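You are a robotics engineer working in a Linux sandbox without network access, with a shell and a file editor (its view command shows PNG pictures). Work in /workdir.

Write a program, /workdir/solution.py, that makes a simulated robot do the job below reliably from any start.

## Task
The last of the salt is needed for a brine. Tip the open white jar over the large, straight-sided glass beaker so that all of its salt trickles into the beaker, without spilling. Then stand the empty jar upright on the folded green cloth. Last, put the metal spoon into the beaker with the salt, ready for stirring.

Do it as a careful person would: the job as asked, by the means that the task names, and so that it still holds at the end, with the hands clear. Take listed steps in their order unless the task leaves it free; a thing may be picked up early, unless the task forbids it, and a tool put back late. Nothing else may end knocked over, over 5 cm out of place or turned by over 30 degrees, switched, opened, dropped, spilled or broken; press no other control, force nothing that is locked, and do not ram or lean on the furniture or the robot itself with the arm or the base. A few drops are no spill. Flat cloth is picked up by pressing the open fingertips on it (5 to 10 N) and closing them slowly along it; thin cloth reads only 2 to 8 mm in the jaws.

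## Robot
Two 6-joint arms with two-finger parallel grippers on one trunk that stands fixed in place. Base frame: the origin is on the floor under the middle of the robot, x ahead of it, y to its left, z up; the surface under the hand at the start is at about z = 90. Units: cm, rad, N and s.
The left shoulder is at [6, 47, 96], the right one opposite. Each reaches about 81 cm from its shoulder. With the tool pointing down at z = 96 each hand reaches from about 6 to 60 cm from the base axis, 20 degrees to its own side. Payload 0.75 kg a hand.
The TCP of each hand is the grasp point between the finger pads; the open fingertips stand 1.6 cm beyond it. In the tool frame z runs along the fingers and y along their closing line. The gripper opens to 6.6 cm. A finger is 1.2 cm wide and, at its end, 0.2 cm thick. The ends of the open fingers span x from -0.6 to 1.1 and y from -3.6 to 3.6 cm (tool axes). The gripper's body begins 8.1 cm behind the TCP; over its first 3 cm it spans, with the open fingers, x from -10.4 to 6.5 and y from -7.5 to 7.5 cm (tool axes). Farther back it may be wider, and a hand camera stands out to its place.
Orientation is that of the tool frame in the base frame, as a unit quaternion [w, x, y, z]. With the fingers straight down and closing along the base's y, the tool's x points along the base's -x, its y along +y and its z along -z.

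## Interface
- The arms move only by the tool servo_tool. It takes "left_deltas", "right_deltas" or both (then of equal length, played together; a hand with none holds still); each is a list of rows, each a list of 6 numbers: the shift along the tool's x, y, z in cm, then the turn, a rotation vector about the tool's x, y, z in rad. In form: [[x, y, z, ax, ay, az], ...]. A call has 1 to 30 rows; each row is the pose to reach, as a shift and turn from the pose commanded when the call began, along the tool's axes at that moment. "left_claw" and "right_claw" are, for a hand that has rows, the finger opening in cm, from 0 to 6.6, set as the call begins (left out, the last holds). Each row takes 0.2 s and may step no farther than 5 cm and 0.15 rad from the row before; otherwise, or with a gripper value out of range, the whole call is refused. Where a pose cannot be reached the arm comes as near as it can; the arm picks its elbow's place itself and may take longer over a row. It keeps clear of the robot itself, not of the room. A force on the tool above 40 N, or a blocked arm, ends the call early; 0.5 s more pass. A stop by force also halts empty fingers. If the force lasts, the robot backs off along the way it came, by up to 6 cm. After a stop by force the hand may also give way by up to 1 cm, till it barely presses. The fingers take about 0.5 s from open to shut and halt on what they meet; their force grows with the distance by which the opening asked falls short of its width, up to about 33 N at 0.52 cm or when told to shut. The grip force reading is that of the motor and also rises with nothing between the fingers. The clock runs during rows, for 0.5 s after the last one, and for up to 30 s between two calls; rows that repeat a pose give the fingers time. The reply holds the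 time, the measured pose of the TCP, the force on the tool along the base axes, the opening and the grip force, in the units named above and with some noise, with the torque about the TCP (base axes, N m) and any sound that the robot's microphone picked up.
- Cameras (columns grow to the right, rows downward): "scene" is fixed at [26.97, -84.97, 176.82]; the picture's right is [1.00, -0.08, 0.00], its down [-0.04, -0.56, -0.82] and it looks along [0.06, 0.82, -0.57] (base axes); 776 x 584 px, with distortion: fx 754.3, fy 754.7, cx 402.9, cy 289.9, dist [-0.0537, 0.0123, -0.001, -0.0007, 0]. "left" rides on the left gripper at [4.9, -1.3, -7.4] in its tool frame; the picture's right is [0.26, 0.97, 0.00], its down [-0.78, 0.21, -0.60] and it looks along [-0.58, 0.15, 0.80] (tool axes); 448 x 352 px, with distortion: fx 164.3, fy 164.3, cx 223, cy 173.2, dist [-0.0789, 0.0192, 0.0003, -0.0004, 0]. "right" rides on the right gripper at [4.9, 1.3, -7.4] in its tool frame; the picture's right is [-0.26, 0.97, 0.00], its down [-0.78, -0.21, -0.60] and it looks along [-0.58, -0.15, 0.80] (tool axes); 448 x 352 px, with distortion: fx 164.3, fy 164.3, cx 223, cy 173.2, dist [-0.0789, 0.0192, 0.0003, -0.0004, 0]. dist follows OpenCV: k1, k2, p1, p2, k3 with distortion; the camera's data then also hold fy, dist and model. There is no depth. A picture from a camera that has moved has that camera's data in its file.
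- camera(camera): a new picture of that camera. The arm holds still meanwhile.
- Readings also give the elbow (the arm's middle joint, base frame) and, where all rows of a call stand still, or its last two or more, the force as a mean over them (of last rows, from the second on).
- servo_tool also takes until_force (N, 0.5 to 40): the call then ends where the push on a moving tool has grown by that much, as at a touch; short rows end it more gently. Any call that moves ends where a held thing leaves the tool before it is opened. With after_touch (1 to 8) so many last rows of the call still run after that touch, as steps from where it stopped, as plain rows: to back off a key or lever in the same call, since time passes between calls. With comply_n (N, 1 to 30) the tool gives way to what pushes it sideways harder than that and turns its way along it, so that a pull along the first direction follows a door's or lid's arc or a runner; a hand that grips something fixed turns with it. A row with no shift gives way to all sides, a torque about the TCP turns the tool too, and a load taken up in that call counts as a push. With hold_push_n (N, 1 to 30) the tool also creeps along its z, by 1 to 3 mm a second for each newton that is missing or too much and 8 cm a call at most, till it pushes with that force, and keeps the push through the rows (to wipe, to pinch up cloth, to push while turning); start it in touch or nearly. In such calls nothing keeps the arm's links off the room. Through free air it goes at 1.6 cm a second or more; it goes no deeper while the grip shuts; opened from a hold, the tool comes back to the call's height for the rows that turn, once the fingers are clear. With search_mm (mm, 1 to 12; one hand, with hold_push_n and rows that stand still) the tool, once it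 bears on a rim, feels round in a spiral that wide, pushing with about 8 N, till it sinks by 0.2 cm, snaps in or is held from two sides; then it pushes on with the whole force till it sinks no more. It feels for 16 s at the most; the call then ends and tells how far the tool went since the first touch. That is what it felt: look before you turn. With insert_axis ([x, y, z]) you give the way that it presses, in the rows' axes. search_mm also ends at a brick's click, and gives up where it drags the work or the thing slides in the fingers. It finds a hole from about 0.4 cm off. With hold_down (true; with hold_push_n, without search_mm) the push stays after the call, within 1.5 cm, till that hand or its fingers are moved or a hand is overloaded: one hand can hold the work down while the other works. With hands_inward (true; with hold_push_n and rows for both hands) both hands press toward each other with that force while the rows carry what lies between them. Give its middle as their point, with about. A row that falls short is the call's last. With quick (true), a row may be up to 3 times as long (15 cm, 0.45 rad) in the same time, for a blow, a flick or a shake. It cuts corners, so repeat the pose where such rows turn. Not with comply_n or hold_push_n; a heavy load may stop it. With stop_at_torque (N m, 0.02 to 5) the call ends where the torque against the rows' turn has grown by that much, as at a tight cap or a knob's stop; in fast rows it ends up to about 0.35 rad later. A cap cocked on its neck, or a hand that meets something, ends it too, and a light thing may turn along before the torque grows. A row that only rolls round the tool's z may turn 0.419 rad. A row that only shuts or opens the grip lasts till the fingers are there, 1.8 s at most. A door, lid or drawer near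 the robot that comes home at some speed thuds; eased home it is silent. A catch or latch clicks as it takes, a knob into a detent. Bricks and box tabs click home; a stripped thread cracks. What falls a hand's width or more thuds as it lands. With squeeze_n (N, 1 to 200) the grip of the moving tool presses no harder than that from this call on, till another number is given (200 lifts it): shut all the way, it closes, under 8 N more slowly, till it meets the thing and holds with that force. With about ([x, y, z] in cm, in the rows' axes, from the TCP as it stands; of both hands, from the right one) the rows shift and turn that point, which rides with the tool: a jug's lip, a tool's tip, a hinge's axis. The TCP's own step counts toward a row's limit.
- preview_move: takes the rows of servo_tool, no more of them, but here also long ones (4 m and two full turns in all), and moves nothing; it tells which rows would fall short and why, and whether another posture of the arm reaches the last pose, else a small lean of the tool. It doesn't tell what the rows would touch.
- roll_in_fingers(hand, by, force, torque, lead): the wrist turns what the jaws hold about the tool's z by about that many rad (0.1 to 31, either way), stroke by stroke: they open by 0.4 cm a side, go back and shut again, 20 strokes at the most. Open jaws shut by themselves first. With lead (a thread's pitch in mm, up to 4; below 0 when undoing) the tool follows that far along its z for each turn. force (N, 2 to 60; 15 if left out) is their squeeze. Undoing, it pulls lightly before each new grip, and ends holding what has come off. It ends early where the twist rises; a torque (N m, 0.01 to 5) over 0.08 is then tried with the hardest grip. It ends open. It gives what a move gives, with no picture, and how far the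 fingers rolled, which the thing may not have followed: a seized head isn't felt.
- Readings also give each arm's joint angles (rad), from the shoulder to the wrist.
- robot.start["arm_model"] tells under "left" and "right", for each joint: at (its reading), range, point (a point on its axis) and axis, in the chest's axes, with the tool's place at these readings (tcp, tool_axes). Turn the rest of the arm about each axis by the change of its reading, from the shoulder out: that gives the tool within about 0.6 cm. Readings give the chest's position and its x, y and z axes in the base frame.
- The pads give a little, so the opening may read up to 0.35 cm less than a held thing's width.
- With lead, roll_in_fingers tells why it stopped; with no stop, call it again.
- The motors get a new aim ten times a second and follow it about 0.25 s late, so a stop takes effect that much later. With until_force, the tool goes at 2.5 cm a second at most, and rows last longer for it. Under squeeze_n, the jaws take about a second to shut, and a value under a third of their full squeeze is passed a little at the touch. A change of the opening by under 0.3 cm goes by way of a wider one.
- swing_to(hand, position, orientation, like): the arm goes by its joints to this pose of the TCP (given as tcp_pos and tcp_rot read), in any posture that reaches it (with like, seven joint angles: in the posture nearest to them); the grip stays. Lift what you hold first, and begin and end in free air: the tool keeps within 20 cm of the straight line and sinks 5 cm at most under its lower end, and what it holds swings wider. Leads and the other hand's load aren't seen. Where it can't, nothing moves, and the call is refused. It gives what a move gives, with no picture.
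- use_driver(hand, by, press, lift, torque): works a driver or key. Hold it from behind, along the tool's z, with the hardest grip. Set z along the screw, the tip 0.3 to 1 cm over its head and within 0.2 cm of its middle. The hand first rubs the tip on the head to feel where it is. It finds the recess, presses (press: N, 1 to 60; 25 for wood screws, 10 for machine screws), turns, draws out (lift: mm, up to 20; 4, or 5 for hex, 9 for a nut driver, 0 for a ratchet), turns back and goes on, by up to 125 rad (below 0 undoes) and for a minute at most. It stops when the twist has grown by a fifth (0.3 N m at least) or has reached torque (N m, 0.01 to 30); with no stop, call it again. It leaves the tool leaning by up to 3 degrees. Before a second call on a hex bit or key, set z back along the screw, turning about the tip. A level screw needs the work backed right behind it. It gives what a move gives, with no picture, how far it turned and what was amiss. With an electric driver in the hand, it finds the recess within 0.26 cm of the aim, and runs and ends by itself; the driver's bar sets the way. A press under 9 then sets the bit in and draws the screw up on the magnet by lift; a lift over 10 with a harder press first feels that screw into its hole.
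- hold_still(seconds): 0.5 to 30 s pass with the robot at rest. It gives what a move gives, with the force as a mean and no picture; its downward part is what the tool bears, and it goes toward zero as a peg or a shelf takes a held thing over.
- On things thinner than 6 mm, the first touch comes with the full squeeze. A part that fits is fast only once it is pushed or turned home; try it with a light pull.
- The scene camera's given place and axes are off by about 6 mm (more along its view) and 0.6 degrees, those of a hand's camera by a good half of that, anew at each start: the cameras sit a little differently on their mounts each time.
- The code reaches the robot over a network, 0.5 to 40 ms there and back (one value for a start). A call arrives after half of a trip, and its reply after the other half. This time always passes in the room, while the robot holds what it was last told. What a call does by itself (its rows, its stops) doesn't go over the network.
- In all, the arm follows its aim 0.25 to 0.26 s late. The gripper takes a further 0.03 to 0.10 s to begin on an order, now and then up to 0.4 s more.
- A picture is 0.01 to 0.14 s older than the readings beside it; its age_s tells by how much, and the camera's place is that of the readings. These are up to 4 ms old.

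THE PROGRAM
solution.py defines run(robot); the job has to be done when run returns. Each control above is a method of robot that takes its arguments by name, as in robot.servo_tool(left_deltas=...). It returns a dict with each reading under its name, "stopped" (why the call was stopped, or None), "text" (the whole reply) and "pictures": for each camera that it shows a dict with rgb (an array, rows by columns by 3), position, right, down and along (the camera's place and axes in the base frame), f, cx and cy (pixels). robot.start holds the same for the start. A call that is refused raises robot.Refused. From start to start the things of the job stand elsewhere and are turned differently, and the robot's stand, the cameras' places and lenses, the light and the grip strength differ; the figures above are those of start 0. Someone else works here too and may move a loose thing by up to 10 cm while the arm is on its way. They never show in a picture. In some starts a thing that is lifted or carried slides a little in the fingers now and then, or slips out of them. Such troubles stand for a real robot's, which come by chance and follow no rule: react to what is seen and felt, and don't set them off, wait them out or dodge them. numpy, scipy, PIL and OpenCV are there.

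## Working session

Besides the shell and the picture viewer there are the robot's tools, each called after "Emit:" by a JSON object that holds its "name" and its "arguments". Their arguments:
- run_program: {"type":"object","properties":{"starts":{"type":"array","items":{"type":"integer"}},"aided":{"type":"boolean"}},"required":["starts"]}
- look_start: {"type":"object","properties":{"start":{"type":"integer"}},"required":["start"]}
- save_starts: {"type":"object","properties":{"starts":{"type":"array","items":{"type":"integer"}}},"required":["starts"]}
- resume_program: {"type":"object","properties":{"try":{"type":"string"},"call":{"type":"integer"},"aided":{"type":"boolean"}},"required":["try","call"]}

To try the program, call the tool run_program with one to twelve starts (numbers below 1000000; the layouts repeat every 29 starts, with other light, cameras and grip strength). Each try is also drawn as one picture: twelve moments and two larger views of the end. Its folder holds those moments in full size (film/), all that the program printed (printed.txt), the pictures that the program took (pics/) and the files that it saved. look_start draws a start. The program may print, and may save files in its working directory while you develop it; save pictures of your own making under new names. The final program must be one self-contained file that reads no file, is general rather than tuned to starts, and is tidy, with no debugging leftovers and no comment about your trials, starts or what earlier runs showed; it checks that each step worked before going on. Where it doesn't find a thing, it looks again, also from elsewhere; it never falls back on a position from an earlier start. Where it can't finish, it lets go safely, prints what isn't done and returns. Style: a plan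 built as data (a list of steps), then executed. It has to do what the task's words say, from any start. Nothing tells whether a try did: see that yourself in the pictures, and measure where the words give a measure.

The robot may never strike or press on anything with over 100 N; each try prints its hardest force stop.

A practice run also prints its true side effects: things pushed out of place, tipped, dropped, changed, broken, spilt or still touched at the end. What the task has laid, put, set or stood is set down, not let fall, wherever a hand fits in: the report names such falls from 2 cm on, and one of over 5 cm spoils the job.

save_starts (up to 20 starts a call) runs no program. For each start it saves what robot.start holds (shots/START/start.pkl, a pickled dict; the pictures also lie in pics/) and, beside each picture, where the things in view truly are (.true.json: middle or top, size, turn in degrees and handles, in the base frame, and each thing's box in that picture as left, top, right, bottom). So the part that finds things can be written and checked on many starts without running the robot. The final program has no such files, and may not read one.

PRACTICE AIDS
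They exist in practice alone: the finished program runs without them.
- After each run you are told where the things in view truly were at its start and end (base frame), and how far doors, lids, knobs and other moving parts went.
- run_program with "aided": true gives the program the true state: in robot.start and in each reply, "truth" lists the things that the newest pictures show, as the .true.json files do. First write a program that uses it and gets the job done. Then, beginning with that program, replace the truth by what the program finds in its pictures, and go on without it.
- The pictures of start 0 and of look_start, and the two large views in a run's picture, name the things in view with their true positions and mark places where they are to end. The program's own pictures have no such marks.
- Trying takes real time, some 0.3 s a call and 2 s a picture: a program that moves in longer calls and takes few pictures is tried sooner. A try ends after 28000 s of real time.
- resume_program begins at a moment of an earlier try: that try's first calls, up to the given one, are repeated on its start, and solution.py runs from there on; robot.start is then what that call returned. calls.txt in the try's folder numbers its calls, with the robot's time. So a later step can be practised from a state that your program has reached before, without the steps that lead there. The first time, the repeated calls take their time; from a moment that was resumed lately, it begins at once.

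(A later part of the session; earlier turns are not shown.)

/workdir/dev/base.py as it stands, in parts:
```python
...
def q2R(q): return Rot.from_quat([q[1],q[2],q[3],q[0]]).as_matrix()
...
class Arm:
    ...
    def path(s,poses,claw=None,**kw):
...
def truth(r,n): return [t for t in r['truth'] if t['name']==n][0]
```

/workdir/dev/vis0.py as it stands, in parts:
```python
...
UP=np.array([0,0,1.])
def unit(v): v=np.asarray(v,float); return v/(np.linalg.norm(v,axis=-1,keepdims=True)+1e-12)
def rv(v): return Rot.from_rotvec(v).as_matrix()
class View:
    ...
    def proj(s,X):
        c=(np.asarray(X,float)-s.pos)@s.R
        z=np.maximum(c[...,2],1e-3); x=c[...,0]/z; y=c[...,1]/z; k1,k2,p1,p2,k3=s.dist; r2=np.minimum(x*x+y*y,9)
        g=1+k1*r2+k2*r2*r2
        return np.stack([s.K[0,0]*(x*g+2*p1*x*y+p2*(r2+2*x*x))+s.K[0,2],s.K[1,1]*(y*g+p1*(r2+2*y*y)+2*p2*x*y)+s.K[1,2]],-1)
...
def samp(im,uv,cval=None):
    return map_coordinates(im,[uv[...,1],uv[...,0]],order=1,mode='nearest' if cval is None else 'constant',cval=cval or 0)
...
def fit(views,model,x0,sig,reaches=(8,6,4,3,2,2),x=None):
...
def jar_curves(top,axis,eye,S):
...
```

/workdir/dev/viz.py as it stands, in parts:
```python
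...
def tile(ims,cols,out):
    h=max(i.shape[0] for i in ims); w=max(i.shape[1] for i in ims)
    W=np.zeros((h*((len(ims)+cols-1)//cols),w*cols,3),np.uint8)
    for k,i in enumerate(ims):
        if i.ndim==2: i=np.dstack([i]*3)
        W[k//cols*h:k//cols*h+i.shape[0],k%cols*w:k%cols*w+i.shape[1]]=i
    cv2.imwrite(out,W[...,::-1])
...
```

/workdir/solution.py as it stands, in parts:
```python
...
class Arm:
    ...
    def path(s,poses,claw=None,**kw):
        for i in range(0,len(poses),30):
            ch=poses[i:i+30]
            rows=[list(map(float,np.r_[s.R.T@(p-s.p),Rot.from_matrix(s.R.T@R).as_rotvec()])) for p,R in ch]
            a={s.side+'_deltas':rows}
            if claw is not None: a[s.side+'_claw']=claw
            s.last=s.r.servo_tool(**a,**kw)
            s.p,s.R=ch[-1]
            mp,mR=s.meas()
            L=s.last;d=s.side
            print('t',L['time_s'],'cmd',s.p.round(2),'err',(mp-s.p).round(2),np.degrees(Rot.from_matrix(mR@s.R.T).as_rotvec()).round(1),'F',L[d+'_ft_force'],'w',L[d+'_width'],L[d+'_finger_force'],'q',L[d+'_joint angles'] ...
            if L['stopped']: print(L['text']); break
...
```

```bash
cd /workdir; cat >> dev/vis0.py <<'E'
from scipy.optimize import least_squares
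def finger_edges(w):
    out=[]
    for sg in(1,-1):
        m=lambda x,y,z:np.array([x,sg*(w/2+y),z])
        L=[(m(1.69,2.11,-2.67),m(.87,.4,1.33),10),(m(.85,0,1.64),m(-.14,0,1.64),5),(m(-.14,0,1.64),m(-2.63,.69,-5.17),14)]
        for a,b,n in L:
            t=np.linspace(.2,.8,n) if n==5 else np.linspace(.05,.95,n)
            out.append((a+t[:,None]*(b-a),np.tile(sg*unit(b-a),(n,1))))
    return [np.concatenate(z) for z in zip(*out)]
def mount(pic,p,R,w):
    v=View(pic); p0=R.T@(v.pos-p); R0=R.T@v.R; X,T=finger_edges(w); g=np.exp(v.grey); c=np.zeros(6)
    def setv(c): v.pos=p0+c[:3]; v.R=rv(c[3:])@R0
    for reach in (25,14,8,4,2):
        setv(c); uv=v.proj(X); t=unit(v.proj(X+.01*T)-uv); n=np.c_[-t[:,1],t[:,0]]
        off=np.arange(-reach,reach+.01,.25); P=uv[:,None]+off[None,:,None]*n[:,None]
        r=(samp(g,P+n[:,None])-samp(g,P-n[:,None]))*(samp(g,P-3*n[:,None])<85); m=uv+off[r.argmax(1)][:,None]*n; ok=r.max(1)>12
        def res(c):
            setv(c); return np.r_[((v.proj(X)-m)*n).sum(1)*ok/.5,c[:3]/.3,c[3:]/.005]
        c=least_squares(res,c,loss='cauchy',f_scale=reach).x
    setv(c); return p0,R0,v.pos,v.R
def dark_mask(v):
    m=(cv2.GaussianBlur(v.rgb.max(2),(0,0),1)<85).astype(np.uint8); m[:100]=0
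    return cv2.dilate(cv2.morphologyEx(m,cv2.MORPH_OPEN,np.ones((5,5))),np.ones((9,9)))>0
def manhattan(v,dbg=False):
    K=v.K.copy(); K[0,0]*=1.3;K[1,1]*=1.3; K[0,2]=330; K[1,2]=260
    mx,my=cv2.initUndistortRectifyMap(v.K,v.dist,None,K,(660,520),cv2.CV_32FC1)
    g=cv2.remap(v.rgb.mean(2).astype(np.float32),mx,my,cv2.INTER_CUBIC,borderMode=cv2.BORDER_REPLICATE)
    g=np.clip(128+2.*(g-cv2.GaussianBlur(g,(0,0),12)),0,255).astype(np.uint8)
    ok=cv2.erode(cv2.remap(v.ok,mx,my,cv2.INTER_NEAREST),np.ones((5,5)))
    L=cv2.createLineSegmentDetector().detect(g)[0][:,0].reshape(-1,2,2).astype(float)
    ln=np.linalg.norm(L[:,0]-L[:,1],axis=1); keep=(ln>14)&(samp(ok,L.mean(1),0)>.9); L=L[keep]; ln=ln[keep]
    r=unit(np.dstack([(L-K[:2,2])/K[0,0],np.ones(L.shape[:2])]))@v.R.T
    n=unit(np.cross(r[:,0],r[:,1])); mid=unit(r.sum(1)); sd=np.hypot(.004,.35/ln)
    def ang(w):
        Q=rv(w); return (n@Q.T)/np.maximum(np.sqrt(1-np.minimum((mid@Q.T)**2,1)),.1)
    w=np.zeros(3)
    for tol in(.1,.07,.05,.03,.02,.01,.005,0,0):
        a=ang(w); k=np.abs(a).argmin(1); i=np.arange(len(k)); e=a[i,k]
        J=np.stack([(ang(w+d*1e-5)[i,k]-e)/1e-5 for d in np.eye(3)],1); s2=sd**2+tol**2
        W=1/sd**2/(1+e*e/(3*s2))**2; H=J.T@(W[:,None]*J)+np.eye(3)/.06**2; w=w-np.linalg.solve(H,J.T@(W*e)+w/.06**2)
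    if dbg:
        im=np.dstack([g]*3)
        for l,kk,ee,s in zip(L,k,e,sd): cv2.line(im,tuple(l[0].astype(int)),tuple(l[1].astype(int)),[(255,0,0),(0,255,0),(0,0,255)][kk] if abs(ee)<2*s else (255,255,0),1)
        return w,H,im
    return w,H
JS=[3.1,3.21,1.54,4.,3.11,8.1,.16]
def find_jar(v,top):
    X,T,kind,vis=jar_curves(top,UP,v.pos,JS); X=X[:30]
    th=cv2.morphologyEx(v.red,cv2.MORPH_TOPHAT,cv2.getStructuringElement(cv2.MORPH_ELLIPSE,(11,11))); th=cv2.GaussianBlur(np.clip(th/.3,0,1),(0,0),1.2)
    g=np.arange(-3.5,3.6,.3); G=np.stack(np.meshgrid(g,g,g),-1).reshape(-1,3)
    sc=samp(th,v.proj(X[None,::2]+G[:,None]),0).mean(1); t=top+G[sc.argmax()]
    model=lambda x,v:jar_curves(x[:3],unit([x[3],x[4],1]),v.pos,JS)
    return t,model
E
cat > dev/t.py <<'E'
import sys; sys.path.insert(0,'dev')
from viz import *
from vis0 import *
from base import q2R,truth
np.set_printoptions(suppress=True,precision=2,linewidth=200)
out={}; ims=[]
for s in (2,10,21):
    log=pickle.load(open(f'runs/004_start{s}/log.pkl','rb')); st=log[0]
    p0,R0,p1,R1=mount(st['pictures']['left'],np.array(st['left_tcp_pos']),q2R(st['left_tcp_rot']),6.57); print(s,p1-p0)
    ok=~dark_mask(View(st['pictures']['left'])); out[s]=[]
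    for i,r in enumerate([r for r in log if r.get('tag')=='pose'][:18]):
        v=View(r['pictures']['left']); v.ok=ok.astype(np.float32); Rt=v.R@R0.T; pt=v.pos-Rt@p0
        v.pos=pt+Rt@p1; v.R=Rt@R1
        w,H,im=manhattan(v,True)
        Q=rv(w); v.R=Q@v.R; v.pos=pt+Q@Rt@p1
        top=np.array(truth(r,'salt jar')['centre']); top[2]=98.3
        t,model=find_jar(v,top)
        x,q,n,sd=fit([v],model,np.r_[t,0,0],[2,2,2,.003,.003],(5,4,3,2,2))
        x2,q,n,sd=fit([v],model,x,[2,2,2,.1,.1],(3,2,2))
        if s!=21: print(i,'rot(tool)',np.degrees(Rt.T@w),'sd',np.degrees(np.sqrt(np.diag(np.linalg.inv(H)))).max().round(2),'tcp err',top-x[:3],'q %.2f'%q,'tilt',np.degrees(x2[3:]))
        out[s].append((pt,Rt,w,top-x[:3],H))
        if s==2 and i in(0,1,10,11,15,17): ims.append(im)
pickle.dump(out,open('dev/err.pkl','wb'))
tile(ims,3,'pics/v.png')
E
python3 dev/t.py
```

```text
2 [-0.07  0.22 -0.29]
0 rot(tool) [ 2.63 -2.5   3.87] sd 0.24 tcp err [-1.32  0.72  0.17] q 0.75 tilt [-1.41  0.2 ]
1 rot(tool) [4.44 1.21 0.79] sd 0.15 tcp err [-0.02  0.36  0.04] q 0.91 tilt [0.07 0.51]
2 rot(tool) [ 3.52 -2.21  0.11] sd 0.13 tcp err [-0.25  0.53  0.06] q 0.87 tilt [-0.41  0.67]
3 rot(tool) [4.4  0.32 1.44] sd 0.18 tcp err [-0.2   0.43  0.04] q 0.91 tilt [-0.2   0.54]
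4 rot(tool) [3.57 2.94 2.16] sd 0.23 tcp err [-0.13  0.49  0.02] q 0.93 tilt [-0.08  0.56]
5 rot(tool) [4.31 0.52 0.23] sd 0.18 tcp err [-0.15  0.43  0.02] q 0.90 tilt [-0.06  0.55]
6 rot(tool) [2.99 2.62 1.51] sd 0.19 tcp err [-0.33  0.52 -0.41] q 0.94 tilt [-0.65  0.21]
7 rot(tool) [4.05 0.43 0.51] sd 0.16 tcp err [-0.18  0.48  0.  ] q 0.90 tilt [-0.16  0.6 ]
8 rot(tool) [ 3.38 -2.15  0.74] sd 0.12 tcp err [-0.12  0.29  0.53] q 0.88 tilt [-0.18  0.27]
9 rot(tool) [4.76 0.3  1.17] sd 0.15 tcp err [-0.18  0.46  0.01] q 0.89 tilt [-0.3   0.56]
10 rot(tool) [ 1.1  -4.01 -0.26] sd 0.17 tcp err [-0.04  0.55  0.02] q 0.92 tilt [0.19 0.85]
11 rot(tool) [-2.84 -1.46 -0.06] sd 0.16 tcp err [-0.12  0.51 -0.21] q 0.68 tilt [-1.66 -0.15]
12 rot(tool) [-0.01  3.79  1.03] sd 0.15 tcp err [-0.    0.48  0.07] q 0.95 tilt [0.16 0.45]
13 rot(tool) [-1.98 -0.09  3.26] sd 0.12 tcp err [-0.32  0.03  0.16] q 0.98 tilt [-0.06 -1.7 ]
14 rot(tool) [4.23 0.7  0.14] sd 0.16 tcp err [-0.12  0.39  0.02] q 0.89 tilt [0.05 0.41]
15 rot(tool) [ 1.69  0.74 -0.51] sd 0.25 tcp err [0.27 0.58 0.08] q 0.93 tilt [-1.07  0.08]
16 rot(tool) [-1.28  0.61 -1.09] sd 0.18 tcp err [ 0.55  0.96 -0.21] q 0.92 tilt [-0.81  0.19]
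17 rot(tool) [-3.7   0.93 -0.32] sd 0.12 tcp err [ 1.33  1.98 -0.28] q 0.84 tilt [-0.87  0.19]
10 [-0.19 -0.15 -0.38]
0 rot(tool) [-3.1  -0.84 -0.03] sd 0.12 tcp err [-0.25 -0.39 -0.14] q 0.90 tilt [-1.   -0.41]
1 rot(tool) [-2.68 -0.18  2.73] sd 0.14 tcp err [ 0.12 -0.36  0.04] q 0.92 tilt [-0.23  0.39]
2 rot(tool) [-2.33  1.25  2.43] sd 0.11 tcp err [ 0.02 -0.21  0.08] q 0.89 tilt [-0.52  0.64]
3 rot(tool) [-2.7  -0.25  2.71] sd 0.12 tcp err [ 0.1  -0.37  0.03] q 0.92 tilt [-0.17  0.21]
4 rot(tool) [-1.69 -2.    2.64] sd 0.17 tcp err [ 0.21 -0.29 -0.01] q 0.93 tilt [-0.18  0.29]
5 rot(tool) [-2.62 -0.3   2.62] sd 0.14 tcp err [ 0.1  -0.34  0.02] q 0.93 tilt [-0.12  0.37]
6 rot(tool) [-1.66 -2.4   2.56] sd 0.19 tcp err [ 0.09 -0.42  0.19] q 0.94 tilt [-0.12  0.18]
7 rot(tool) [-2.7  -0.24  2.69] sd 0.13 tcp err [ 0.11 -0.35  0.08] q 0.93 tilt [-0.23  0.29]
8 rot(tool) [-2.41  1.43  2.48] sd 0.12 tcp err [ 0.   -0.21 -0.26] q 0.91 tilt [0.07 0.73]
9 rot(tool) [-2.7  -0.12  2.72] sd 0.13 tcp err [ 0.13 -0.4   0.03] q 0.94 tilt [-0.07  0.24]
10 rot(tool) [-0.37  2.77  2.8 ] sd 0.14 tcp err [-0.02 -0.26  0.01] q 0.90 tilt [-0.53  0.4 ]
11 rot(tool) [2.84 1.08 2.97] sd 0.11 tcp err [ 0.1  -0.39 -0.18] q 0.99 tilt [-0.94 -1.18]
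12 rot(tool) [ 0.38 -2.18  2.78] sd 0.22 tcp err [ 0.31 -0.22  0.01] q 0.95 tilt [0.45 0.34]
13 rot(tool) [2.08 0.35 1.42] sd 0.23 tcp err [0.24 0.11 1.79] q 0.97 tilt [-0.09 -1.33]
14 rot(tool) [-2.66 -0.21  2.71] sd 0.12 tcp err [ 0.11 -0.37  0.05] q 0.93 tilt [-0.17  0.34]
15 rot(tool) [-1.03 -0.1   4.25] sd 0.13 tcp err [-0.19 -0.64  0.2 ] q 0.94 tilt [-0.18  0.4 ]
16 rot(tool) [ 0.96 -1.07  3.77] sd 0.11 tcp err [-0.55 -0.59  0.15] q 0.93 tilt [-0.31  1.17]
17 rot(tool) [ 0.61 -0.37  3.1 ] sd 0.22 tcp err [-0.52 -0.68  0.25] q 0.94 tilt [0.57 1.1 ]
21 [ 0.3  -0.18 -0.22]
```

View /workdir/pics/v.png

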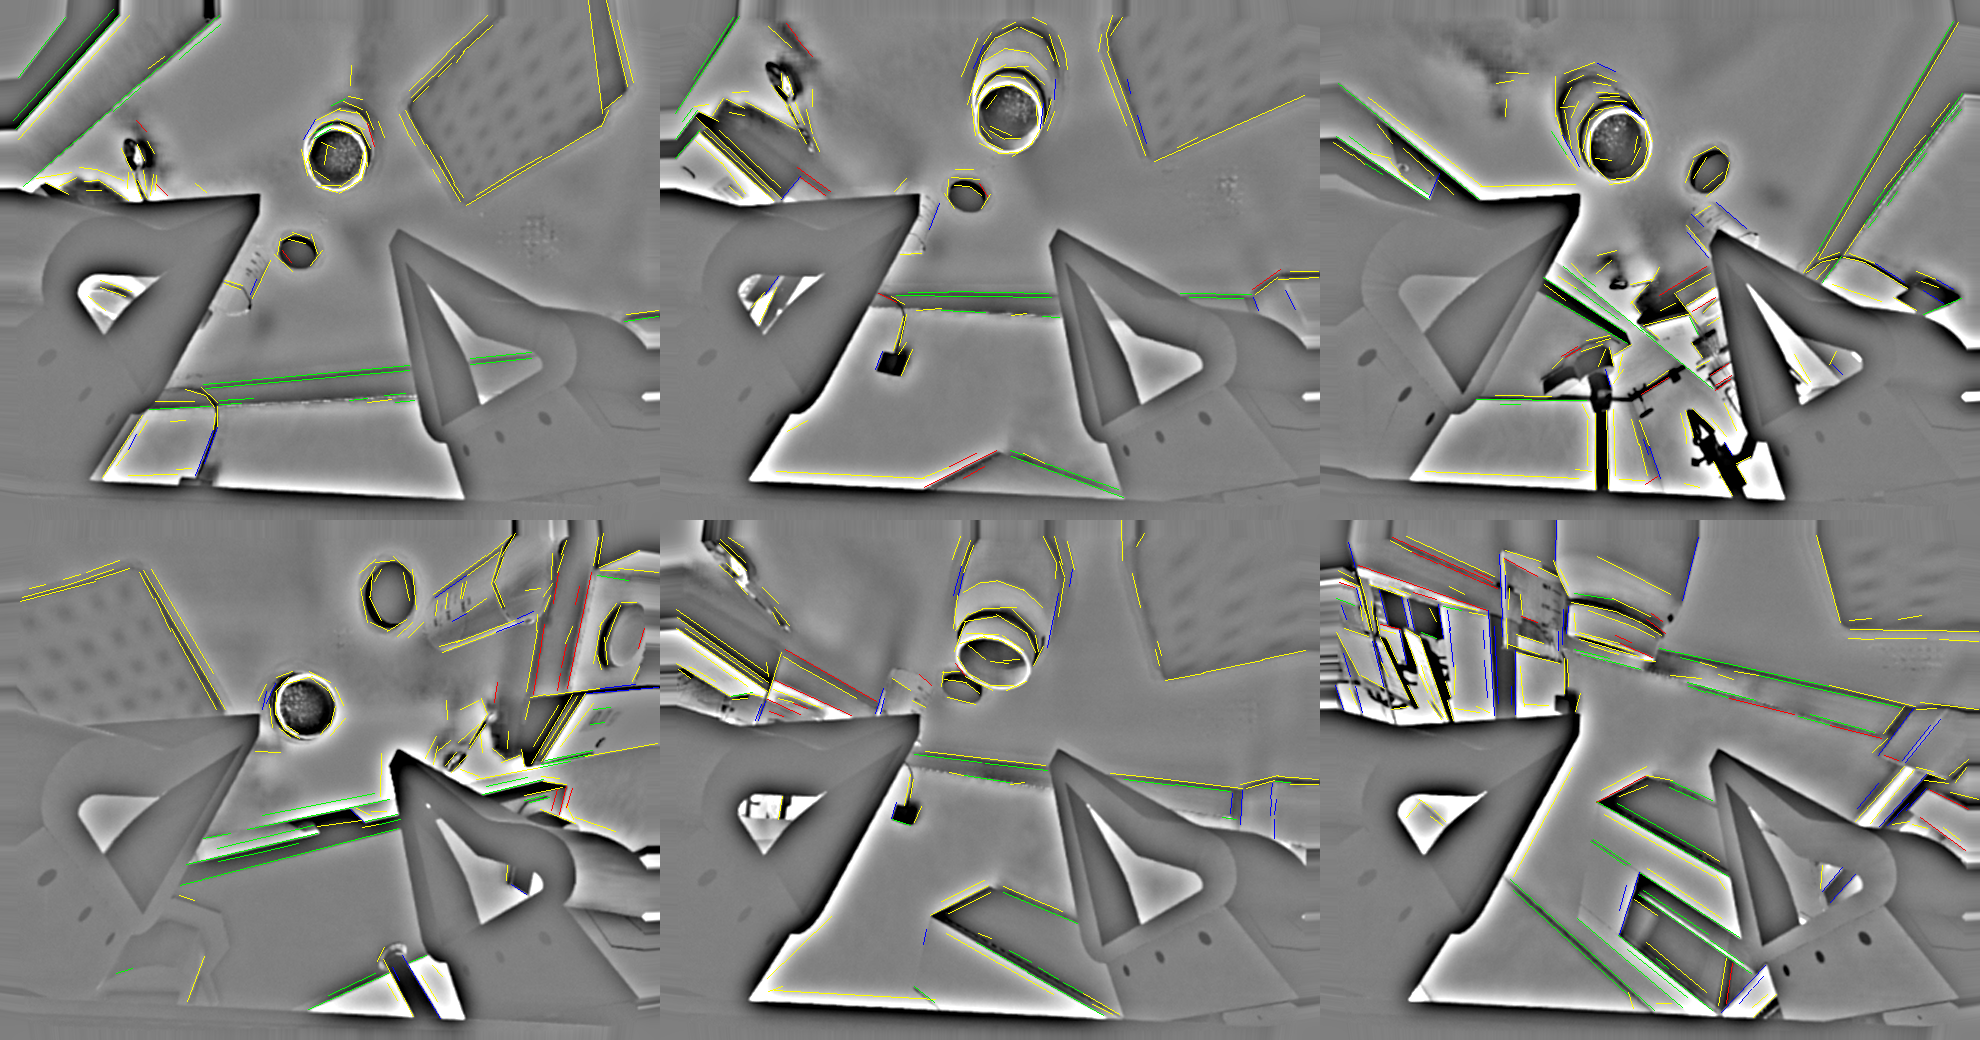

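```bash
cd /workdir; cat > dev/kin.py <<'E'
import numpy as np
from scipy.spatial.transform import Rotation as Rot
def rv(v): return Rot.from_rotvec(v).as_matrix()
def fk(M,q):
    R=np.eye(3); t=np.zeros(3)
    for a,p,ax,qq in zip(M['at'],M['point'],M['axis'],q):
        ax=np.array(ax); 
        if not ax.any(): continue
        Q=rv(ax/np.linalg.norm(ax)*(qq-a)); t=t+R@(p-Q@p); R=R@Q
    return R@M['tcp']+t+[0,0,96],R@np.array(M['tool_axes']).T
E
cat > dev/t.py <<'E'
import sys; sys.path.insert(0,'dev')
from viz import *
from vis0 import *
from kin import *
np.set_printoptions(suppress=True,precision=2,linewidth=200)
out=pickle.load(open('dev/err.pkl','rb'))
for s in out:
    M=pickle.load(open(f'runs/004_start{s}/log.pkl','rb'))[0]['arm_model']['left']
    Q=[eval(l.split(' q ')[1].split(']')[0]+']') for l in open(f'runs/004_start{s}/printed.txt').read().split('\n')[4:22]]
    def res(d):
        o=[]
        for q,(pt,Rt,w,e,H) in zip(Q,out[s]):
            p0,R0=fk(M,q); p1,R1=fk(M,np.array(q)+np.insert(d,2,0))
            o.append(np.r_[p1-p0-e,np.degrees(Rot.from_matrix(R1@R0.T).as_rotvec()-w)/3])
        return np.array(o)
    r=least_squares(lambda d:res(d).ravel(),np.zeros(6),loss='cauchy',f_scale=.15)
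    print(s,np.degrees(r.x)); print((res(r.x)*[1,1,1,3,3,3]).T)
    print('fk vs read',max(np.linalg.norm(fk(M,q)[0]-o[0]) for q,o in zip(Q,out[s])))
E
python3 dev/t.py
```

```text
2 [-2.8  -0.37  0.3   5.52  0.75 -4.82]
[[ 1.27 -0.13  0.1   0.05 -0.02 -0.    0.14  0.03  0.09  0.03 -0.08 -0.   -0.12  0.2  -0.   -0.43 -0.29 -0.52]
 [-0.07  0.1  -0.06  0.03 -0.03  0.03  0.14 -0.01  0.1  -0.01 -0.05 -0.01  0.02  0.47  0.1  -0.13 -0.02 -0.28]
 [ 0.04 -0.02 -0.04 -0.01  0.01  0.01 -0.08  0.01  0.04  0.03  0.    0.23 -0.04 -0.13 -0.   -0.06  0.08  0.07]
 [-0.18 -0.17  0.26  0.05  0.14  0.39  0.04  0.12 -0.38  0.37 -0.04 -0.29 -0.09 -2.77  0.21 -1.5  -1.21 -0.91]
 [ 3.65 -0.83 -0.31  0.06  0.42 -0.35  0.84 -0.04 -0.5  -0.21 -0.78  0.29  0.51  1.55 -0.45  0.69  0.81  0.35]
 [-0.43  0.28 -0.4   0.92  1.66 -0.19  0.76 -0.06  0.01  0.86 -0.39 -0.62  0.65  1.66  0.1  -1.54 -1.14 -0.63]]
fk vs read 7.243952428364074
10 [ 1.62  0.42 -0.42 -3.53 -0.25 -0.08]
[[ 0.14 -0.01  0.09  0.01 -0.1   0.01 -0.01  0.    0.07 -0.02  0.11 -0.01 -0.21 -0.15 -0.02  0.3   0.33 -0.15]
 [-0.    0.05 -0.11  0.06 -0.02  0.02 -0.03  0.04 -0.03  0.09 -0.07  0.06 -0.12 -0.45  0.03  0.33 -0.   -0.27]
 [ 0.01 -0.   -0.03  0.01  0.05  0.02  0.17 -0.03 -0.04  0.01  0.04  0.22  0.04 -1.74 -0.   -0.16 -0.03 -0.13]
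 [ 0.18 -0.23  0.17 -0.17  0.06 -0.1   0.12 -0.18  0.15 -0.26 -0.16 -0.59  0.23  1.36 -0.2  -0.44  0.97  0.54]
 [ 0.54 -0.01  0.06  0.06  0.08 -0.02  0.14 -0.    0.28 -0.05  0.16  0.18 -0.2  -0.45 -0.05  0.08  0.01 -0.53]
 [ 0.16  0.09 -0.16  0.04  0.05 -0.01  0.15  0.01 -0.17  0.04 -0.16 -0.12  0.11 -0.92 -0.2   1.01  0.29 -1.26]]
fk vs read 7.371153820017115
21 [ 0.96 -0.94  1.31  0.03 -2.6   3.04]
[[-0.19 -0.05 -0.01 -0.05  0.15 -0.02  0.23 -0.02 -0.07  0.03  0.03  0.19  0.12  0.07 -0.03  0.06 -0.14  1.2 ]
 [-0.24 -0.01  0.1  -0.02 -0.06  0.01 -0.    0.08 -0.04 -0.01  0.07  0.09 -0.14  0.08 -0.02 -0.18 -0.59  0.56]
 [ 0.14 -0.01 -0.02  0.01 -0.02  0.01  0.05  0.05 -0.15  0.01 -0.02  0.18  0.01  0.04 -0.02 -0.27 -0.41 -0.33]
 [ 0.59 -0.03 -0.28 -0.   -0.   -0.01 -0.23 -0.27  0.12 -0.02 -0.08 -0.19  0.18 -0.43 -0.    0.06  0.14  0.31]
 [-1.06 -0.14 -0.07 -0.17  0.37 -0.04  0.04  0.05  0.23  0.05  0.05  0.58  0.31  0.13 -0.13 -0.1  -0.24 -0.07]
 [ 0.09  0.1  -0.15  0.05  0.11 -0.12  0.    0.07 -0.36  0.17 -0.27 -0.16 -0.02  0.05  0.01  0.13 -0.22  3.62]]
fk vs read 7.338091373143189
```

```bash
cd /workdir; python3 - <<'E'
s=open('dev/t.py').read()
s=s.replace("""for l in open(f'runs/004_start{s}/printed.txt').read().split('\\n')[4:22]]""","""for l in open(f'runs/004_start{s}/printed.txt').read().split('\\n')[4:] if l.startswith('t ')]
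    Q2=[];i=0
    for o in out[s]:
        while np.linalg.norm(fk(M,Q[i])[0]-o[0])>.3 or np.abs(fk(M,Q[i])[1]-o[1]).max()>.02: i+=1
        Q2.append(Q[i]); i+=1
    Q=Q2""")
open('dev/t.py','w').write(s)
E
python3 dev/t.py
```

```text
2 [-2.62 -0.31  0.18  5.25  0.85 -4.51]
[[ 1.23 -0.15  0.08  0.03 -0.04 -0.02  0.13  0.01  0.06  0.01 -0.09 -0.02 -0.13  0.18 -0.06 -0.04  0.22 -0.02]
 [-0.12  0.05 -0.11 -0.01 -0.07 -0.02  0.09 -0.05  0.05 -0.05 -0.1  -0.06 -0.03  0.42  0.01  0.28  0.62  0.33]
 [ 0.04 -0.   -0.03  0.    0.02  0.02 -0.04  0.03  0.03  0.05  0.02  0.25 -0.03 -0.12  0.01 -0.19  0.01  0.02]
 [ 0.03 -0.04  0.39  0.18  0.27  0.52  0.12  0.25 -0.19  0.51  0.09 -0.16  0.05 -2.63  0.39 -0.35 -0.18  0.09]
 [ 3.58 -0.84 -0.33  0.05  0.41 -0.36  0.72 -0.06 -0.43 -0.22 -0.8   0.27  0.49  1.55 -0.52  0.08  0.25 -0.11]
 [-0.18  0.42 -0.26  1.06  1.8  -0.05  0.93  0.07  0.1   1.   -0.27 -0.49  0.76  1.79 -0.15  1.39  1.29  1.54]]
fk vs read 0.19162436650623013
10 [ 1.56  0.45 -0.47 -3.46 -0.21 -0.14]
[[ 0.16  0.01  0.11  0.03 -0.08  0.03  0.01  0.03  0.1   0.    0.14  0.02 -0.19 -0.13  0.03 -0.   -0.07 -0.12]
 [ 0.02  0.06 -0.1   0.07 -0.02  0.03 -0.02  0.04 -0.02  0.1  -0.07  0.07 -0.11 -0.44  0.07  0.05 -0.33 -0.26]
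 [ 0.    0.   -0.03  0.02  0.06  0.03  0.16 -0.03 -0.03  0.01  0.04  0.23  0.04 -1.73 -0.   -0.08 -0.02 -0.13]
 [ 0.16 -0.25  0.15 -0.19  0.04 -0.11  0.11 -0.2   0.12 -0.28 -0.18 -0.61  0.21  1.34 -0.24 -0.44  0.78  0.54]
 [ 0.59  0.03  0.1   0.1   0.13  0.03  0.19  0.04  0.31 -0.01  0.21  0.22 -0.16 -0.41  0.02  0.11  0.25 -0.5 ]
 [ 0.12  0.09 -0.16  0.04  0.04 -0.02  0.16  0.01 -0.18  0.04 -0.16 -0.12  0.11 -0.91  0.05 -0.25 -0.54 -1.22]]
fk vs read 0.16244819544230013
21 [ 0.96 -0.92  1.29 -0.01 -2.61  3.01]
[[-0.17 -0.03  0.01 -0.04  0.17 -0.01  0.25 -0.01 -0.06  0.05  0.05  0.21  0.14  0.08 -0.   -0.03 -0.27  1.01]
 [-0.24 -0.01  0.1  -0.02 -0.06  0.01 -0.01  0.08 -0.04 -0.01  0.07  0.09 -0.13  0.08 -0.02 -0.   -0.43  0.72]
 [ 0.14 -0.01 -0.02  0.01 -0.02  0.01  0.05  0.05 -0.15  0.02 -0.02  0.18  0.01  0.05 -0.01 -0.21 -0.31 -0.22]
 [ 0.61  0.   -0.25  0.03  0.03  0.02 -0.21 -0.24  0.16  0.01 -0.05 -0.16  0.21 -0.41  0.02 -0.47 -0.15  0.15]
 [-1.09 -0.18 -0.11 -0.21  0.33 -0.08 -0.    0.01  0.19  0.01  0.    0.54  0.29  0.08 -0.16  0.36  0.01  0.05]
 [ 0.07  0.08 -0.17  0.04  0.09 -0.13 -0.02  0.05 -0.37  0.15 -0.29 -0.18 -0.03  0.01 -0.01 -0.51 -0.92  2.73]]
fk vs read 0.15567832542742793
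```

```bash
cd /workdir; cat > dev/k.py <<'E'
import numpy as np, cv2, pickle, time
from scipy.spatial.transform import Rotation
UP = np.array([0.0, 0.0, 1.0])
SHOULDER = {"left": np.array([6.0, 47.0, 96.0]), "right": np.array([6.0, -47.0, 96.0])}
JOINT_SIGN = {"left": np.array([-1, 1, 1, -1, 1, -1.0]), "right": np.ones(6)}
UPPER_ARM, UPPER_LEAN, FOREARM, HAND = 30.585, 0.19595, 30.0, 19.97
TOOL_IN_WRIST = np.array([[0, 0, 1.0], [0, 1, 0], [-1, 0, 0]])
def unit(v):
    v = np.asarray(v, float)
    return v / (np.linalg.norm(v, axis=-1, keepdims=True) + 1e-12)
def turn(axis, angle):
    angle = np.asarray(angle, float)
    i, j = (axis + 1) % 3, (axis + 2) % 3
    m = np.zeros(angle.shape + (3, 3))
    m[..., axis, axis] = 1
    m[..., i, i] = m[..., j, j] = np.cos(angle)
    m[..., j, i] = np.sin(angle)
    m[..., i, j] = -np.sin(angle)
    return m
def links(side, q):
    q = np.asarray(q, float)
    waist = turn(2, q[..., 0])
    elbow = SHOULDER[side] + UPPER_ARM * (waist @ turn(1, q[..., 1] + UPPER_LEAN))[..., 2]
    forearm = waist @ turn(1, q[..., 1] + q[..., 2] - np.pi / 2)
    wrist = elbow + FOREARM * forearm[..., 0]
    axes = forearm @ turn(0, q[..., 3]) @ turn(1, q[..., 4]) @ turn(0, q[..., 5]) @ TOOL_IN_WRIST
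    return elbow, wrist, wrist + HAND * axes[..., 2], axes
def forward(side, q): return links(side, q)[2:]
def inverse(side, p, axes, bend):
    w = p - HAND * axes[..., 2] - SHOULDER[side]
    flat = np.hypot(w[..., 0], w[..., 1]); d = np.hypot(flat, w[..., 2])
    with np.errstate(invalid="ignore"):
        a = np.arccos((UPPER_ARM**2 + d * d - FOREARM**2) / (2 * UPPER_ARM * d))
        b = np.arccos((d * d - UPPER_ARM**2 - FOREARM**2) / (2 * UPPER_ARM * FOREARM))
    q0 = np.arctan2(w[..., 1], w[..., 0]); q1 = np.arctan2(flat, w[..., 2]) - a - UPPER_LEAN; q2 = b + UPPER_LEAN
    m = np.swapaxes(turn(2, q0) @ turn(1, q1 + q2 - np.pi / 2), -1, -2) @ axes @ TOOL_IN_WRIST.T
    q4 = bend * np.arccos(np.clip(m[..., 0, 0], -1, 1))
    q3 = np.arctan2(bend * m[..., 1, 0], -bend * m[..., 2, 0]); q5 = np.arctan2(bend * m[..., 0, 1], bend * m[..., 0, 2])
    return np.stack([q0, q1, q2, q3, q4, q5], -1)
def pointing(yaw, pitch, roll=0.0): return turn(2, yaw) @ turn(1, pitch) @ turn(0, roll) @ TOOL_IN_WRIST
def q2R(q): return Rotation.from_quat(q, scalar_first=True).as_matrix()
def rq(r,side): return np.delete(r[side+'_joint angles'],2)*JOINT_SIGN[side]
def truth(r,n): return [t for t in r['truth'] if t['name']==n][0]
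E
cat > dev/e3.py <<'E'
def run(robot):
    log=[]; side='left'; rng=np.random.default_rng(1); S={'q':rq(robot.start,side),'t':0}
    def note(kind,q,r):
        log.append((kind,np.array(q),rq(r,side),r['time_s']-S['t'],r['text'],r[side+'_tcp_pos'],r[side+'_ft_force'])); S['q']=np.array(q); S['t']=r['time_s']
    def swing(q):
        p,R=forward(side,q)
        try: note('swing',q,robot.swing_to(hand=side,position=p.tolist(),orientation=Rotation.from_matrix(R).as_quat(scalar_first=True).tolist(),like=np.insert(q*JOINT_SIGN[side],2,0).tolist()))
        except robot.Refused as e: print('refused',q.round(2),e)
    def servo(q,n,hold=0,kind='servo'):
        p0,R0=forward(side,S['q']); P,R=forward(side,np.r_[np.linspace(S['q'],q,n+1)[1:],np.tile(q,(hold,1))])
        note(kind,q,robot.servo_tool(left_deltas=np.c_[(P-p0)@R0,Rotation.from_matrix(R0.T@R).as_rotvec()].tolist()))
    def pose(r,yaw,z,pit,bend=-1): return inverse(side,SHOULDER[side]+[r*np.cos(yaw),r*np.sin(yaw),z-96],pointing(yaw,np.radians(pit)),bend)
    try:
        for r,yaw,z,pit in[(40,-.1,108,15),(55,-.5,112,15),(75,-.6,117,-10)]:
            swing(pose(r,yaw,z,pit))
            for k in range(3): servo(S['q'],3,kind='hold')
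            for j in range(6):
                for sg in(1,1,1,1,-1,-1,-1,-1,-1,-1,1,1):
                    q=S['q'].copy(); q[j]+=sg*.008; 
                    if j==0: q[1:]+=sg*.008*np.array([-1,1,1,-1,1]); servo(q,2,kind='step')
                    if j==1: q[2:]+=sg*.008; servo(q,2,kind='step')
        swing(pose(45,-.3,112,60,1)); swing(pose(45,-.8,112,60,1)+[0,0,0,0,0,2]); swing(pose(55,-.5,112,30,1))
        q=S['q']; p,R=forward(side,q)
        r=robot.servo_tool(left_deltas=[[0,0,0,.004*k,-.08*k,0] for k in range(1,8)]); print(r['stopped'],r['text'][-700:]); print(rq(r,side))
    finally:
        pickle.dump(log,open('log.pkl','wb'))
E
cat dev/k.py dev/e3.py > solution.py
```

```text
(no output)
```

Emit:
{"name": "run_program", "arguments": {"starts": [2,5], "aided": true}}

```text
start 2: the program ran to its end; ended at 89 s after 88 calls; force stops 0; side effects: none; picture: runs/005_start2/film.png
truly, at the start (base frame, cm): salt jar middle [44.4, 19.4, 94.1], turned 123.0 degrees; large beaker middle [55.7, -4.9, 95.6], turned 100.0 degrees; folded cleaning cloth middle [48.4, 38.3, 91.0], turned -160.0 degrees; sample spoon middle [36.8, -11.9, 90.7], turned 132.0 degrees; analytical balance door middle [43.2, -35.2, 111.8], turned to 0.0 degrees (shut 0.0, open 100.0); analytical balance tare key middle [34.0, -40.0, 95.6], slid to -0.0 (shut 0.0, open 0.2); analytical balance middle [48.8, -35.0, 109.2], turned 0.0 degrees; analytical balance weighing pan middle [52.0, -35.0, 97.0], slid to -0.0 (shut 0.0, open 0.1); plastic beaker middle [44.0, -73.0, 95.6], turned 100.0 degrees
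truly, at the end (base frame, cm): salt jar middle [44.4, 19.4, 94.1], turned 123.0 degrees; large beaker middle [55.7, -4.9, 95.6], turned 100.0 degrees; folded cleaning cloth middle [48.4, 38.3, 91.0], turned -160.0 degrees; sample spoon middle [36.8, -11.9, 90.7], turned 132.0 degrees; analytical balance door middle [43.2, -35.2, 111.8], turned to 0.0 degrees (shut 0.0, open 100.0); analytical balance tare key middle [34.0, -40.0, 95.6], slid to -0.0 (shut 0.0, open 0.2); lid middle [58.0, 5.0, 90.7], turned 0.0 degrees; analytical balance middle [48.8, -35.0, 109.2], turned 0.0 degrees; analytical balance weighing pan middle [52.0, -35.0, 97.0], slid to -0.0 (shut 0.0, open 0.1); plastic beaker middle [44.0, -73.0, 95.6], turned 100.0 degrees; standards drawer middle [46.5, 38.3, 74.7], slid to 0.0 (shut 0.0, open 38.0)
truly, parts that move: analytical balance door turns from 0 (shut) to 100 (open) degrees: 0 at the start, 0 to 0 on the way, 0 at the end; analytical balance tare key slides from 0 (shut) to 2 (open) mm: -0 at the start, -0 to -0 on the way, -0 at the end; analytical balance weighing pan slides from 0 (shut) to 1 (open) mm: -0 at the start, -0 to -0 on the way, -0 at the end; standards drawer slides from 0 (shut) to 380 (open) mm: 0 at the start, 0 to 0 on the way, 0 at the end
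refused [-0.6   0.78  0.78  0.   -0.16 -0.  ] it found no way there; nothing moved
None gles: [0.496, 0.068, 0.0, 1.806, 0.262, 0.031, -0.264]
left_elbow: [12.98, 43.34, 125.68]
left hand out of reach, approached as far as the arm can: row 4 (row 4: the arm can't take that pose from this posture; short by 0.1 cm and 0.087 rad)
right_tcp_pos: [30.02, -46.92, 115.85]
right_tcp_rot: [-0.004, 0.0, 1.0, 0.003]
right_ft_force: [-0.1, -0.3, 0.3]
right_ft_torque: [-0.02, 0.0, -0.02]
right_width: 6.57
right_finger_force: 0.0
right_joint angles: [-0.002, -0.337, 0.0, 1.585, 0.005, 1.901, 0.0]
right_elbow: [1.6, -46.98, 126.3]
left joints allow a turn about the tool's z of: [3.491, -4.887]
chest position: [0.01, -0.01, 95.99]
chest axes: [[1.0, 0.0, 0.0], [0.0, 1.0, 0.0], [0.0, 0.0, 1.0]]
[-0.496  0.068  1.806 -0.262  0.031  0.264]

start 5: the program ran to its end; ended at 93 s after 88 calls; force stops 0; side effects: none; picture: runs/005_start5/film.png
truly, at the start (base frame, cm): salt jar middle [44.5, 8.3, 94.1], turned -128.0 degrees; large beaker middle [59.4, -11.7, 95.6], turned -155.0 degrees; folded cleaning cloth middle [70.0, 32.7, 91.0], turned -86.0 degrees; sample spoon middle [40.1, -9.5, 90.7], turned 53.0 degrees; analytical balance door middle [43.2, -40.2, 111.8], turned to 0.0 degrees (shut 0.0, open 100.0); analytical balance tare key middle [34.0, -45.0, 95.6], slid to -0.0 (shut 0.0, open 0.2); analytical balance middle [48.8, -40.0, 109.2], turned 0.0 degrees; analytical balance weighing pan middle [52.0, -40.0, 97.0], slid to -0.0 (shut 0.0, open 0.1); plastic beaker middle [44.0, -78.0, 95.6], turned 100.0 degrees
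truly, at the end (base frame, cm): salt jar middle [44.5, 8.3, 94.1], turned -128.0 degrees; large beaker middle [59.4, -11.7, 95.6], turned -155.0 degrees; folded cleaning cloth middle [70.0, 32.7, 91.0], turned -86.0 degrees; sample spoon middle [40.1, -9.5, 90.7], turned 53.0 degrees; analytical balance door middle [43.2, -40.2, 111.8], turned to 0.0 degrees (shut 0.0, open 100.0); analytical balance tare key middle [34.0, -45.0, 95.6], slid to -0.0 (shut 0.0, open 0.2); lid middle [69.3, 10.0, 90.7], turned 0.0 degrees; analytical balance middle [48.8, -40.0, 109.2], turned 0.0 degrees; analytical balance weighing pan middle [52.0, -40.0, 97.0], slid to -0.0 (shut 0.0, open 0.1); standards drawer middle [46.5, 33.3, 74.7], slid to 0.0 (shut 0.0, open 38.0); plastic beaker middle [44.0, -78.0, 95.6], turned 100.0 degrees
truly, parts that move: analytical balance door turns from 0 (shut) to 100 (open) degrees: 0 at the start, 0 to 0 on the way, 0 at the end; analytical balance tare key slides from 0 (shut) to 2 (open) mm: -0 at the start, -0 to -0 on the way, -0 at the end; analytical balance weighing pan slides from 0 (shut) to 1 (open) mm: -0 at the start, -0 to -0 on the way, -0 at the end; standards drawer slides from 0 (shut) to 380 (open) mm: 0 at the start, 0 to 0 on the way, 0 at the end
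refused [-0.6   0.78  0.78  0.   -0.16 -0.  ] it found no way there; nothing moved
None gles: [0.503, 0.068, 0.0, 1.806, 0.199, 0.03, -0.197]
left_elbow: [12.92, 43.04, 125.68]
left hand out of reach, approached as far as the arm can: row 4 (row 4: the arm can't take that pose from this posture; short by 0.1 cm and 0.087 rad)
right_tcp_pos: [30.03, -46.95, 115.85]
right_tcp_rot: [-0.003, 0.002, 1.0, 0.002]
right_ft_force: [0.0, 0.4, -1.1]
right_ft_torque: [0.03, 0.02, 0.01]
right_width: 6.6
right_finger_force: 0.0
right_joint angles: [-0.002, -0.337, 0.0, 1.585, 0.003, 1.901, 0.003]
right_elbow: [1.8, -46.98, 126.21]
left joints allow a turn about the tool's z of: [3.491, -5.061]
chest position: [-0.0, -0.01, 96.0]
chest axes: [[1.0, 0.0, 0.0], [0.0, 1.0, 0.0], [0.0, 0.0, 1.0]]
[-0.503  0.068  1.806 -0.199  0.03   0.197]
```

```bash
cd /workdir; cat > dev/t.py <<'E'
import sys; sys.path.insert(0,'dev')
from k import *
np.set_printoptions(suppress=True,precision=2,linewidth=200)
a=pickle.load(open('runs/005_start2/log.pkl','rb'));b=pickle.load(open('runs/005_start5/log.pkl','rb'))
for i,(x,y) in enumerate(zip(a,b)):
    if 28<=i<56 or x[0]=='swing' or i<4: print(i,x[0],'%.1f'%x[3],(x[1]*1000).round().astype(int),((x[2]-x[1])*1000).round().astype(int),((y[2]-y[1])*1000).round().astype(int),(forward('left',x[2])[0]-x[5]) if x[0]!='step' else '')
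print(a[0][4][-420:])
E
python3 dev/t.py
```

```text
0 swing 3.0 [-100 -409 2418    0 -176    0] [-1 27 -1 -2  8  2] [  1  22  -4 -17  12  19] [0.   0.04 0.03]
1 hold 1.2 [-100 -409 2418    0 -176    0] [-1 27  1 -2  7  2] [  1  22  -2 -26  12  24] [-0.01  0.03 -0.04]
2 hold 1.1 [-100 -409 2418    0 -176    0] [-1 25  1  7  7 -5] [  1  22  -1 -26  12  24] [-0.01  0.02  0.05]
3 hold 1.1 [-100 -409 2418    0 -176    0] [-1 25  3  7  7 -5] [  1  22  -1 -28  12  24] [-0.04 -0.02 -0.06]
28 swing 1.4 [-500   34 1828    0  -29    0] [ 4 -1 20  5 -6 -7] [  4   1  17  12   5 -12] [0.   0.01 0.05]
29 hold 1.0 [-500   34 1828    0  -29    0] [ 3  3 17  3 -4 -7] [  3   3  13  14   6 -14] [-0.01  0.01 -0.08]
30 hold 1.2 [-500   34 1828    0  -29    0] [ 3  3 15  3 -4 -7] [  3   4  12  14   6 -14] [ 0.    0.01 -0.01]
31 hold 1.1 [-500   34 1828    0  -29    0] [ 3  3 15  3 -4 -7] [  3   4  10  14   6 -14] [-0.01  0.03 -0.04]
32 step 0.9 [-492   26 1836    8  -37    8] [-2 11  5  6  7 -6] [ -2  12   2  37   6 -41] 
33 step 1.0 [-484   18 1844   16  -45   16] [-5 19  1  3  7 -7] [-3 20 -3 -2  8  1] 
34 step 0.9 [-476   10 1852   24  -53   24] [-2 27  0  6  6 -5] [  0  28   0  72   4 -68] 
35 step 0.9 [-468    2 1860   32  -61   32] [ -1  35  -1  74   7 -74] [ -1  35  -1 -15   3  17] 
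36 step 0.9 [-476   10 1852   24  -53   24] [  5  25   7  56   2 -52] [  3  27   9 -47  -3  51] 
37 step 0.9 [-484   18 1844   16  -45   16] [  4  19  15  38   0 -37] [  4  19  17  38  -4 -35] 
38 step 1.1 [-492   26 1836    8  -37    8] [  3  11  19  46  -3 -45] [  2  11  19 -32   0  34] 
39 step 0.9 [-500   34 1828    0  -29    0] [ 4  3 17 10 -1 -7] [  1   3  19 -35  -1  38] 
40 step 0.9 [-508   42 1820   -8  -21   -8] [  4   0  16  46   0 -43] [  2   2  18 -18  -2  22] 
41 step 0.9 [-516   50 1812  -16  -13  -16] [  5  -1  19  40  -3 -38] [  3   2  15 -36   4  35] 
42 step 0.9 [-508   42 1820   -8  -21   -8] [ -3   7   9  24   4 -25] [ -2  12   7 -23  12  18] 
43 step 0.9 [-500   34 1828    0  -29    0] [ -3  15   3  33   6 -33] [ -1  20   1  47   8 -44] 
44 step 0.9 [-500   42 1836    8  -21    8] [  1   7   0  23   0 -24] [ -1  12   2  62  -2 -66] 
45 step 0.9 [-500   50 1844   16  -13   16] [ 1 -1  3  5 -3 -9] [ -3   4  -1  36   1 -39] 
46 step 0.9 [-500   58 1852   24   -5   24] [  3   0   2  18   0 -15] [ -3   3  -2  37   3 -36] 
47 step 0.9 [-500   66 1860   32    3   32] [  3   0   1  17   0 -18] [ -3  -1   4  48   0 -48] 
48 step 0.9 [-500   58 1852   24   -5   24] [ 3  8  9 -5  7  6] [ -3   8  12  44  10 -43] 
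49 step 0.9 [-500   50 1844   16  -13   16] [  3  16  13  24  11 -23] [ -1  16  18  50   4 -46] 
50 step 0.9 [-500   42 1836    8  -21    8] [ -1  24  16  20   9 -18] [  1  24  21  27   5 -27] 
51 step 1.0 [-500   34 1828    0  -29    0] [ -1  32  13  61  12 -58] [  3  32  20  35   6 -31] 
52 step 0.8 [-500   26 1820   -8  -37   -8] [ -1  40  14  60  11 -58] [  3  33  18  36   7 -29] 
53 step 1.0 [-500   18 1812  -16  -45  -16] [ -1  36  17  44  12 -43] [  3  36  19  65   3 -59] 
54 step 0.9 [-500   26 1820   -8  -37   -8] [-1 28  9  8  2 -9] [  1  26   9  13   0 -11] 
55 step 0.9 [-500   34 1828    0  -29    0] [ 1 20  1  5 -1 -3] [-1 18  3  9  5 -9] 
83 swing 2.0 [-300  -26 1491    0 1152    0] [ -4  35  19  12  -5 -12] [-4 31 20 -2 -5  3] [-0.07 -0.04 -0.02]
84 swing 2.2 [-800  -26 1491    0 1152 2000] [ 2 35  5  2  2 -2] [ 1 21 15  3  3 -9] [-0.03 -0.02 -0.01]
85 swing 2.1 [-500   66 1624    0  405    0] [-1  2 -3 -7 10 16] [-3  4 -1  2  3  7] [ 0.01 -0.01  0.05]
elbow: [0.63, 47.98, 126.18]
right_tcp_pos: [30.03, -46.92, 115.87]
right_tcp_rot: [-0.003, 0.0, 1.0, 0.002]
right_ft_force: [0.4, 0.9, 0.3]
right_ft_torque: [-0.1, -0.03, -0.02]
right_width: 6.57
right_finger_force: 0.0
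right_joint angles: [0.0, -0.337, 0.0, 1.583, 0.003, 1.901, 0.0]
right_elbow: [1.6, -46.98, 126.3]
chest position: [0.01, -0.01, 95.99]
chest axes: [[1.0, 0.0, 0.0], [0.0, 1.0, 0.0], [0.0, 0.0, 1.0]]
```

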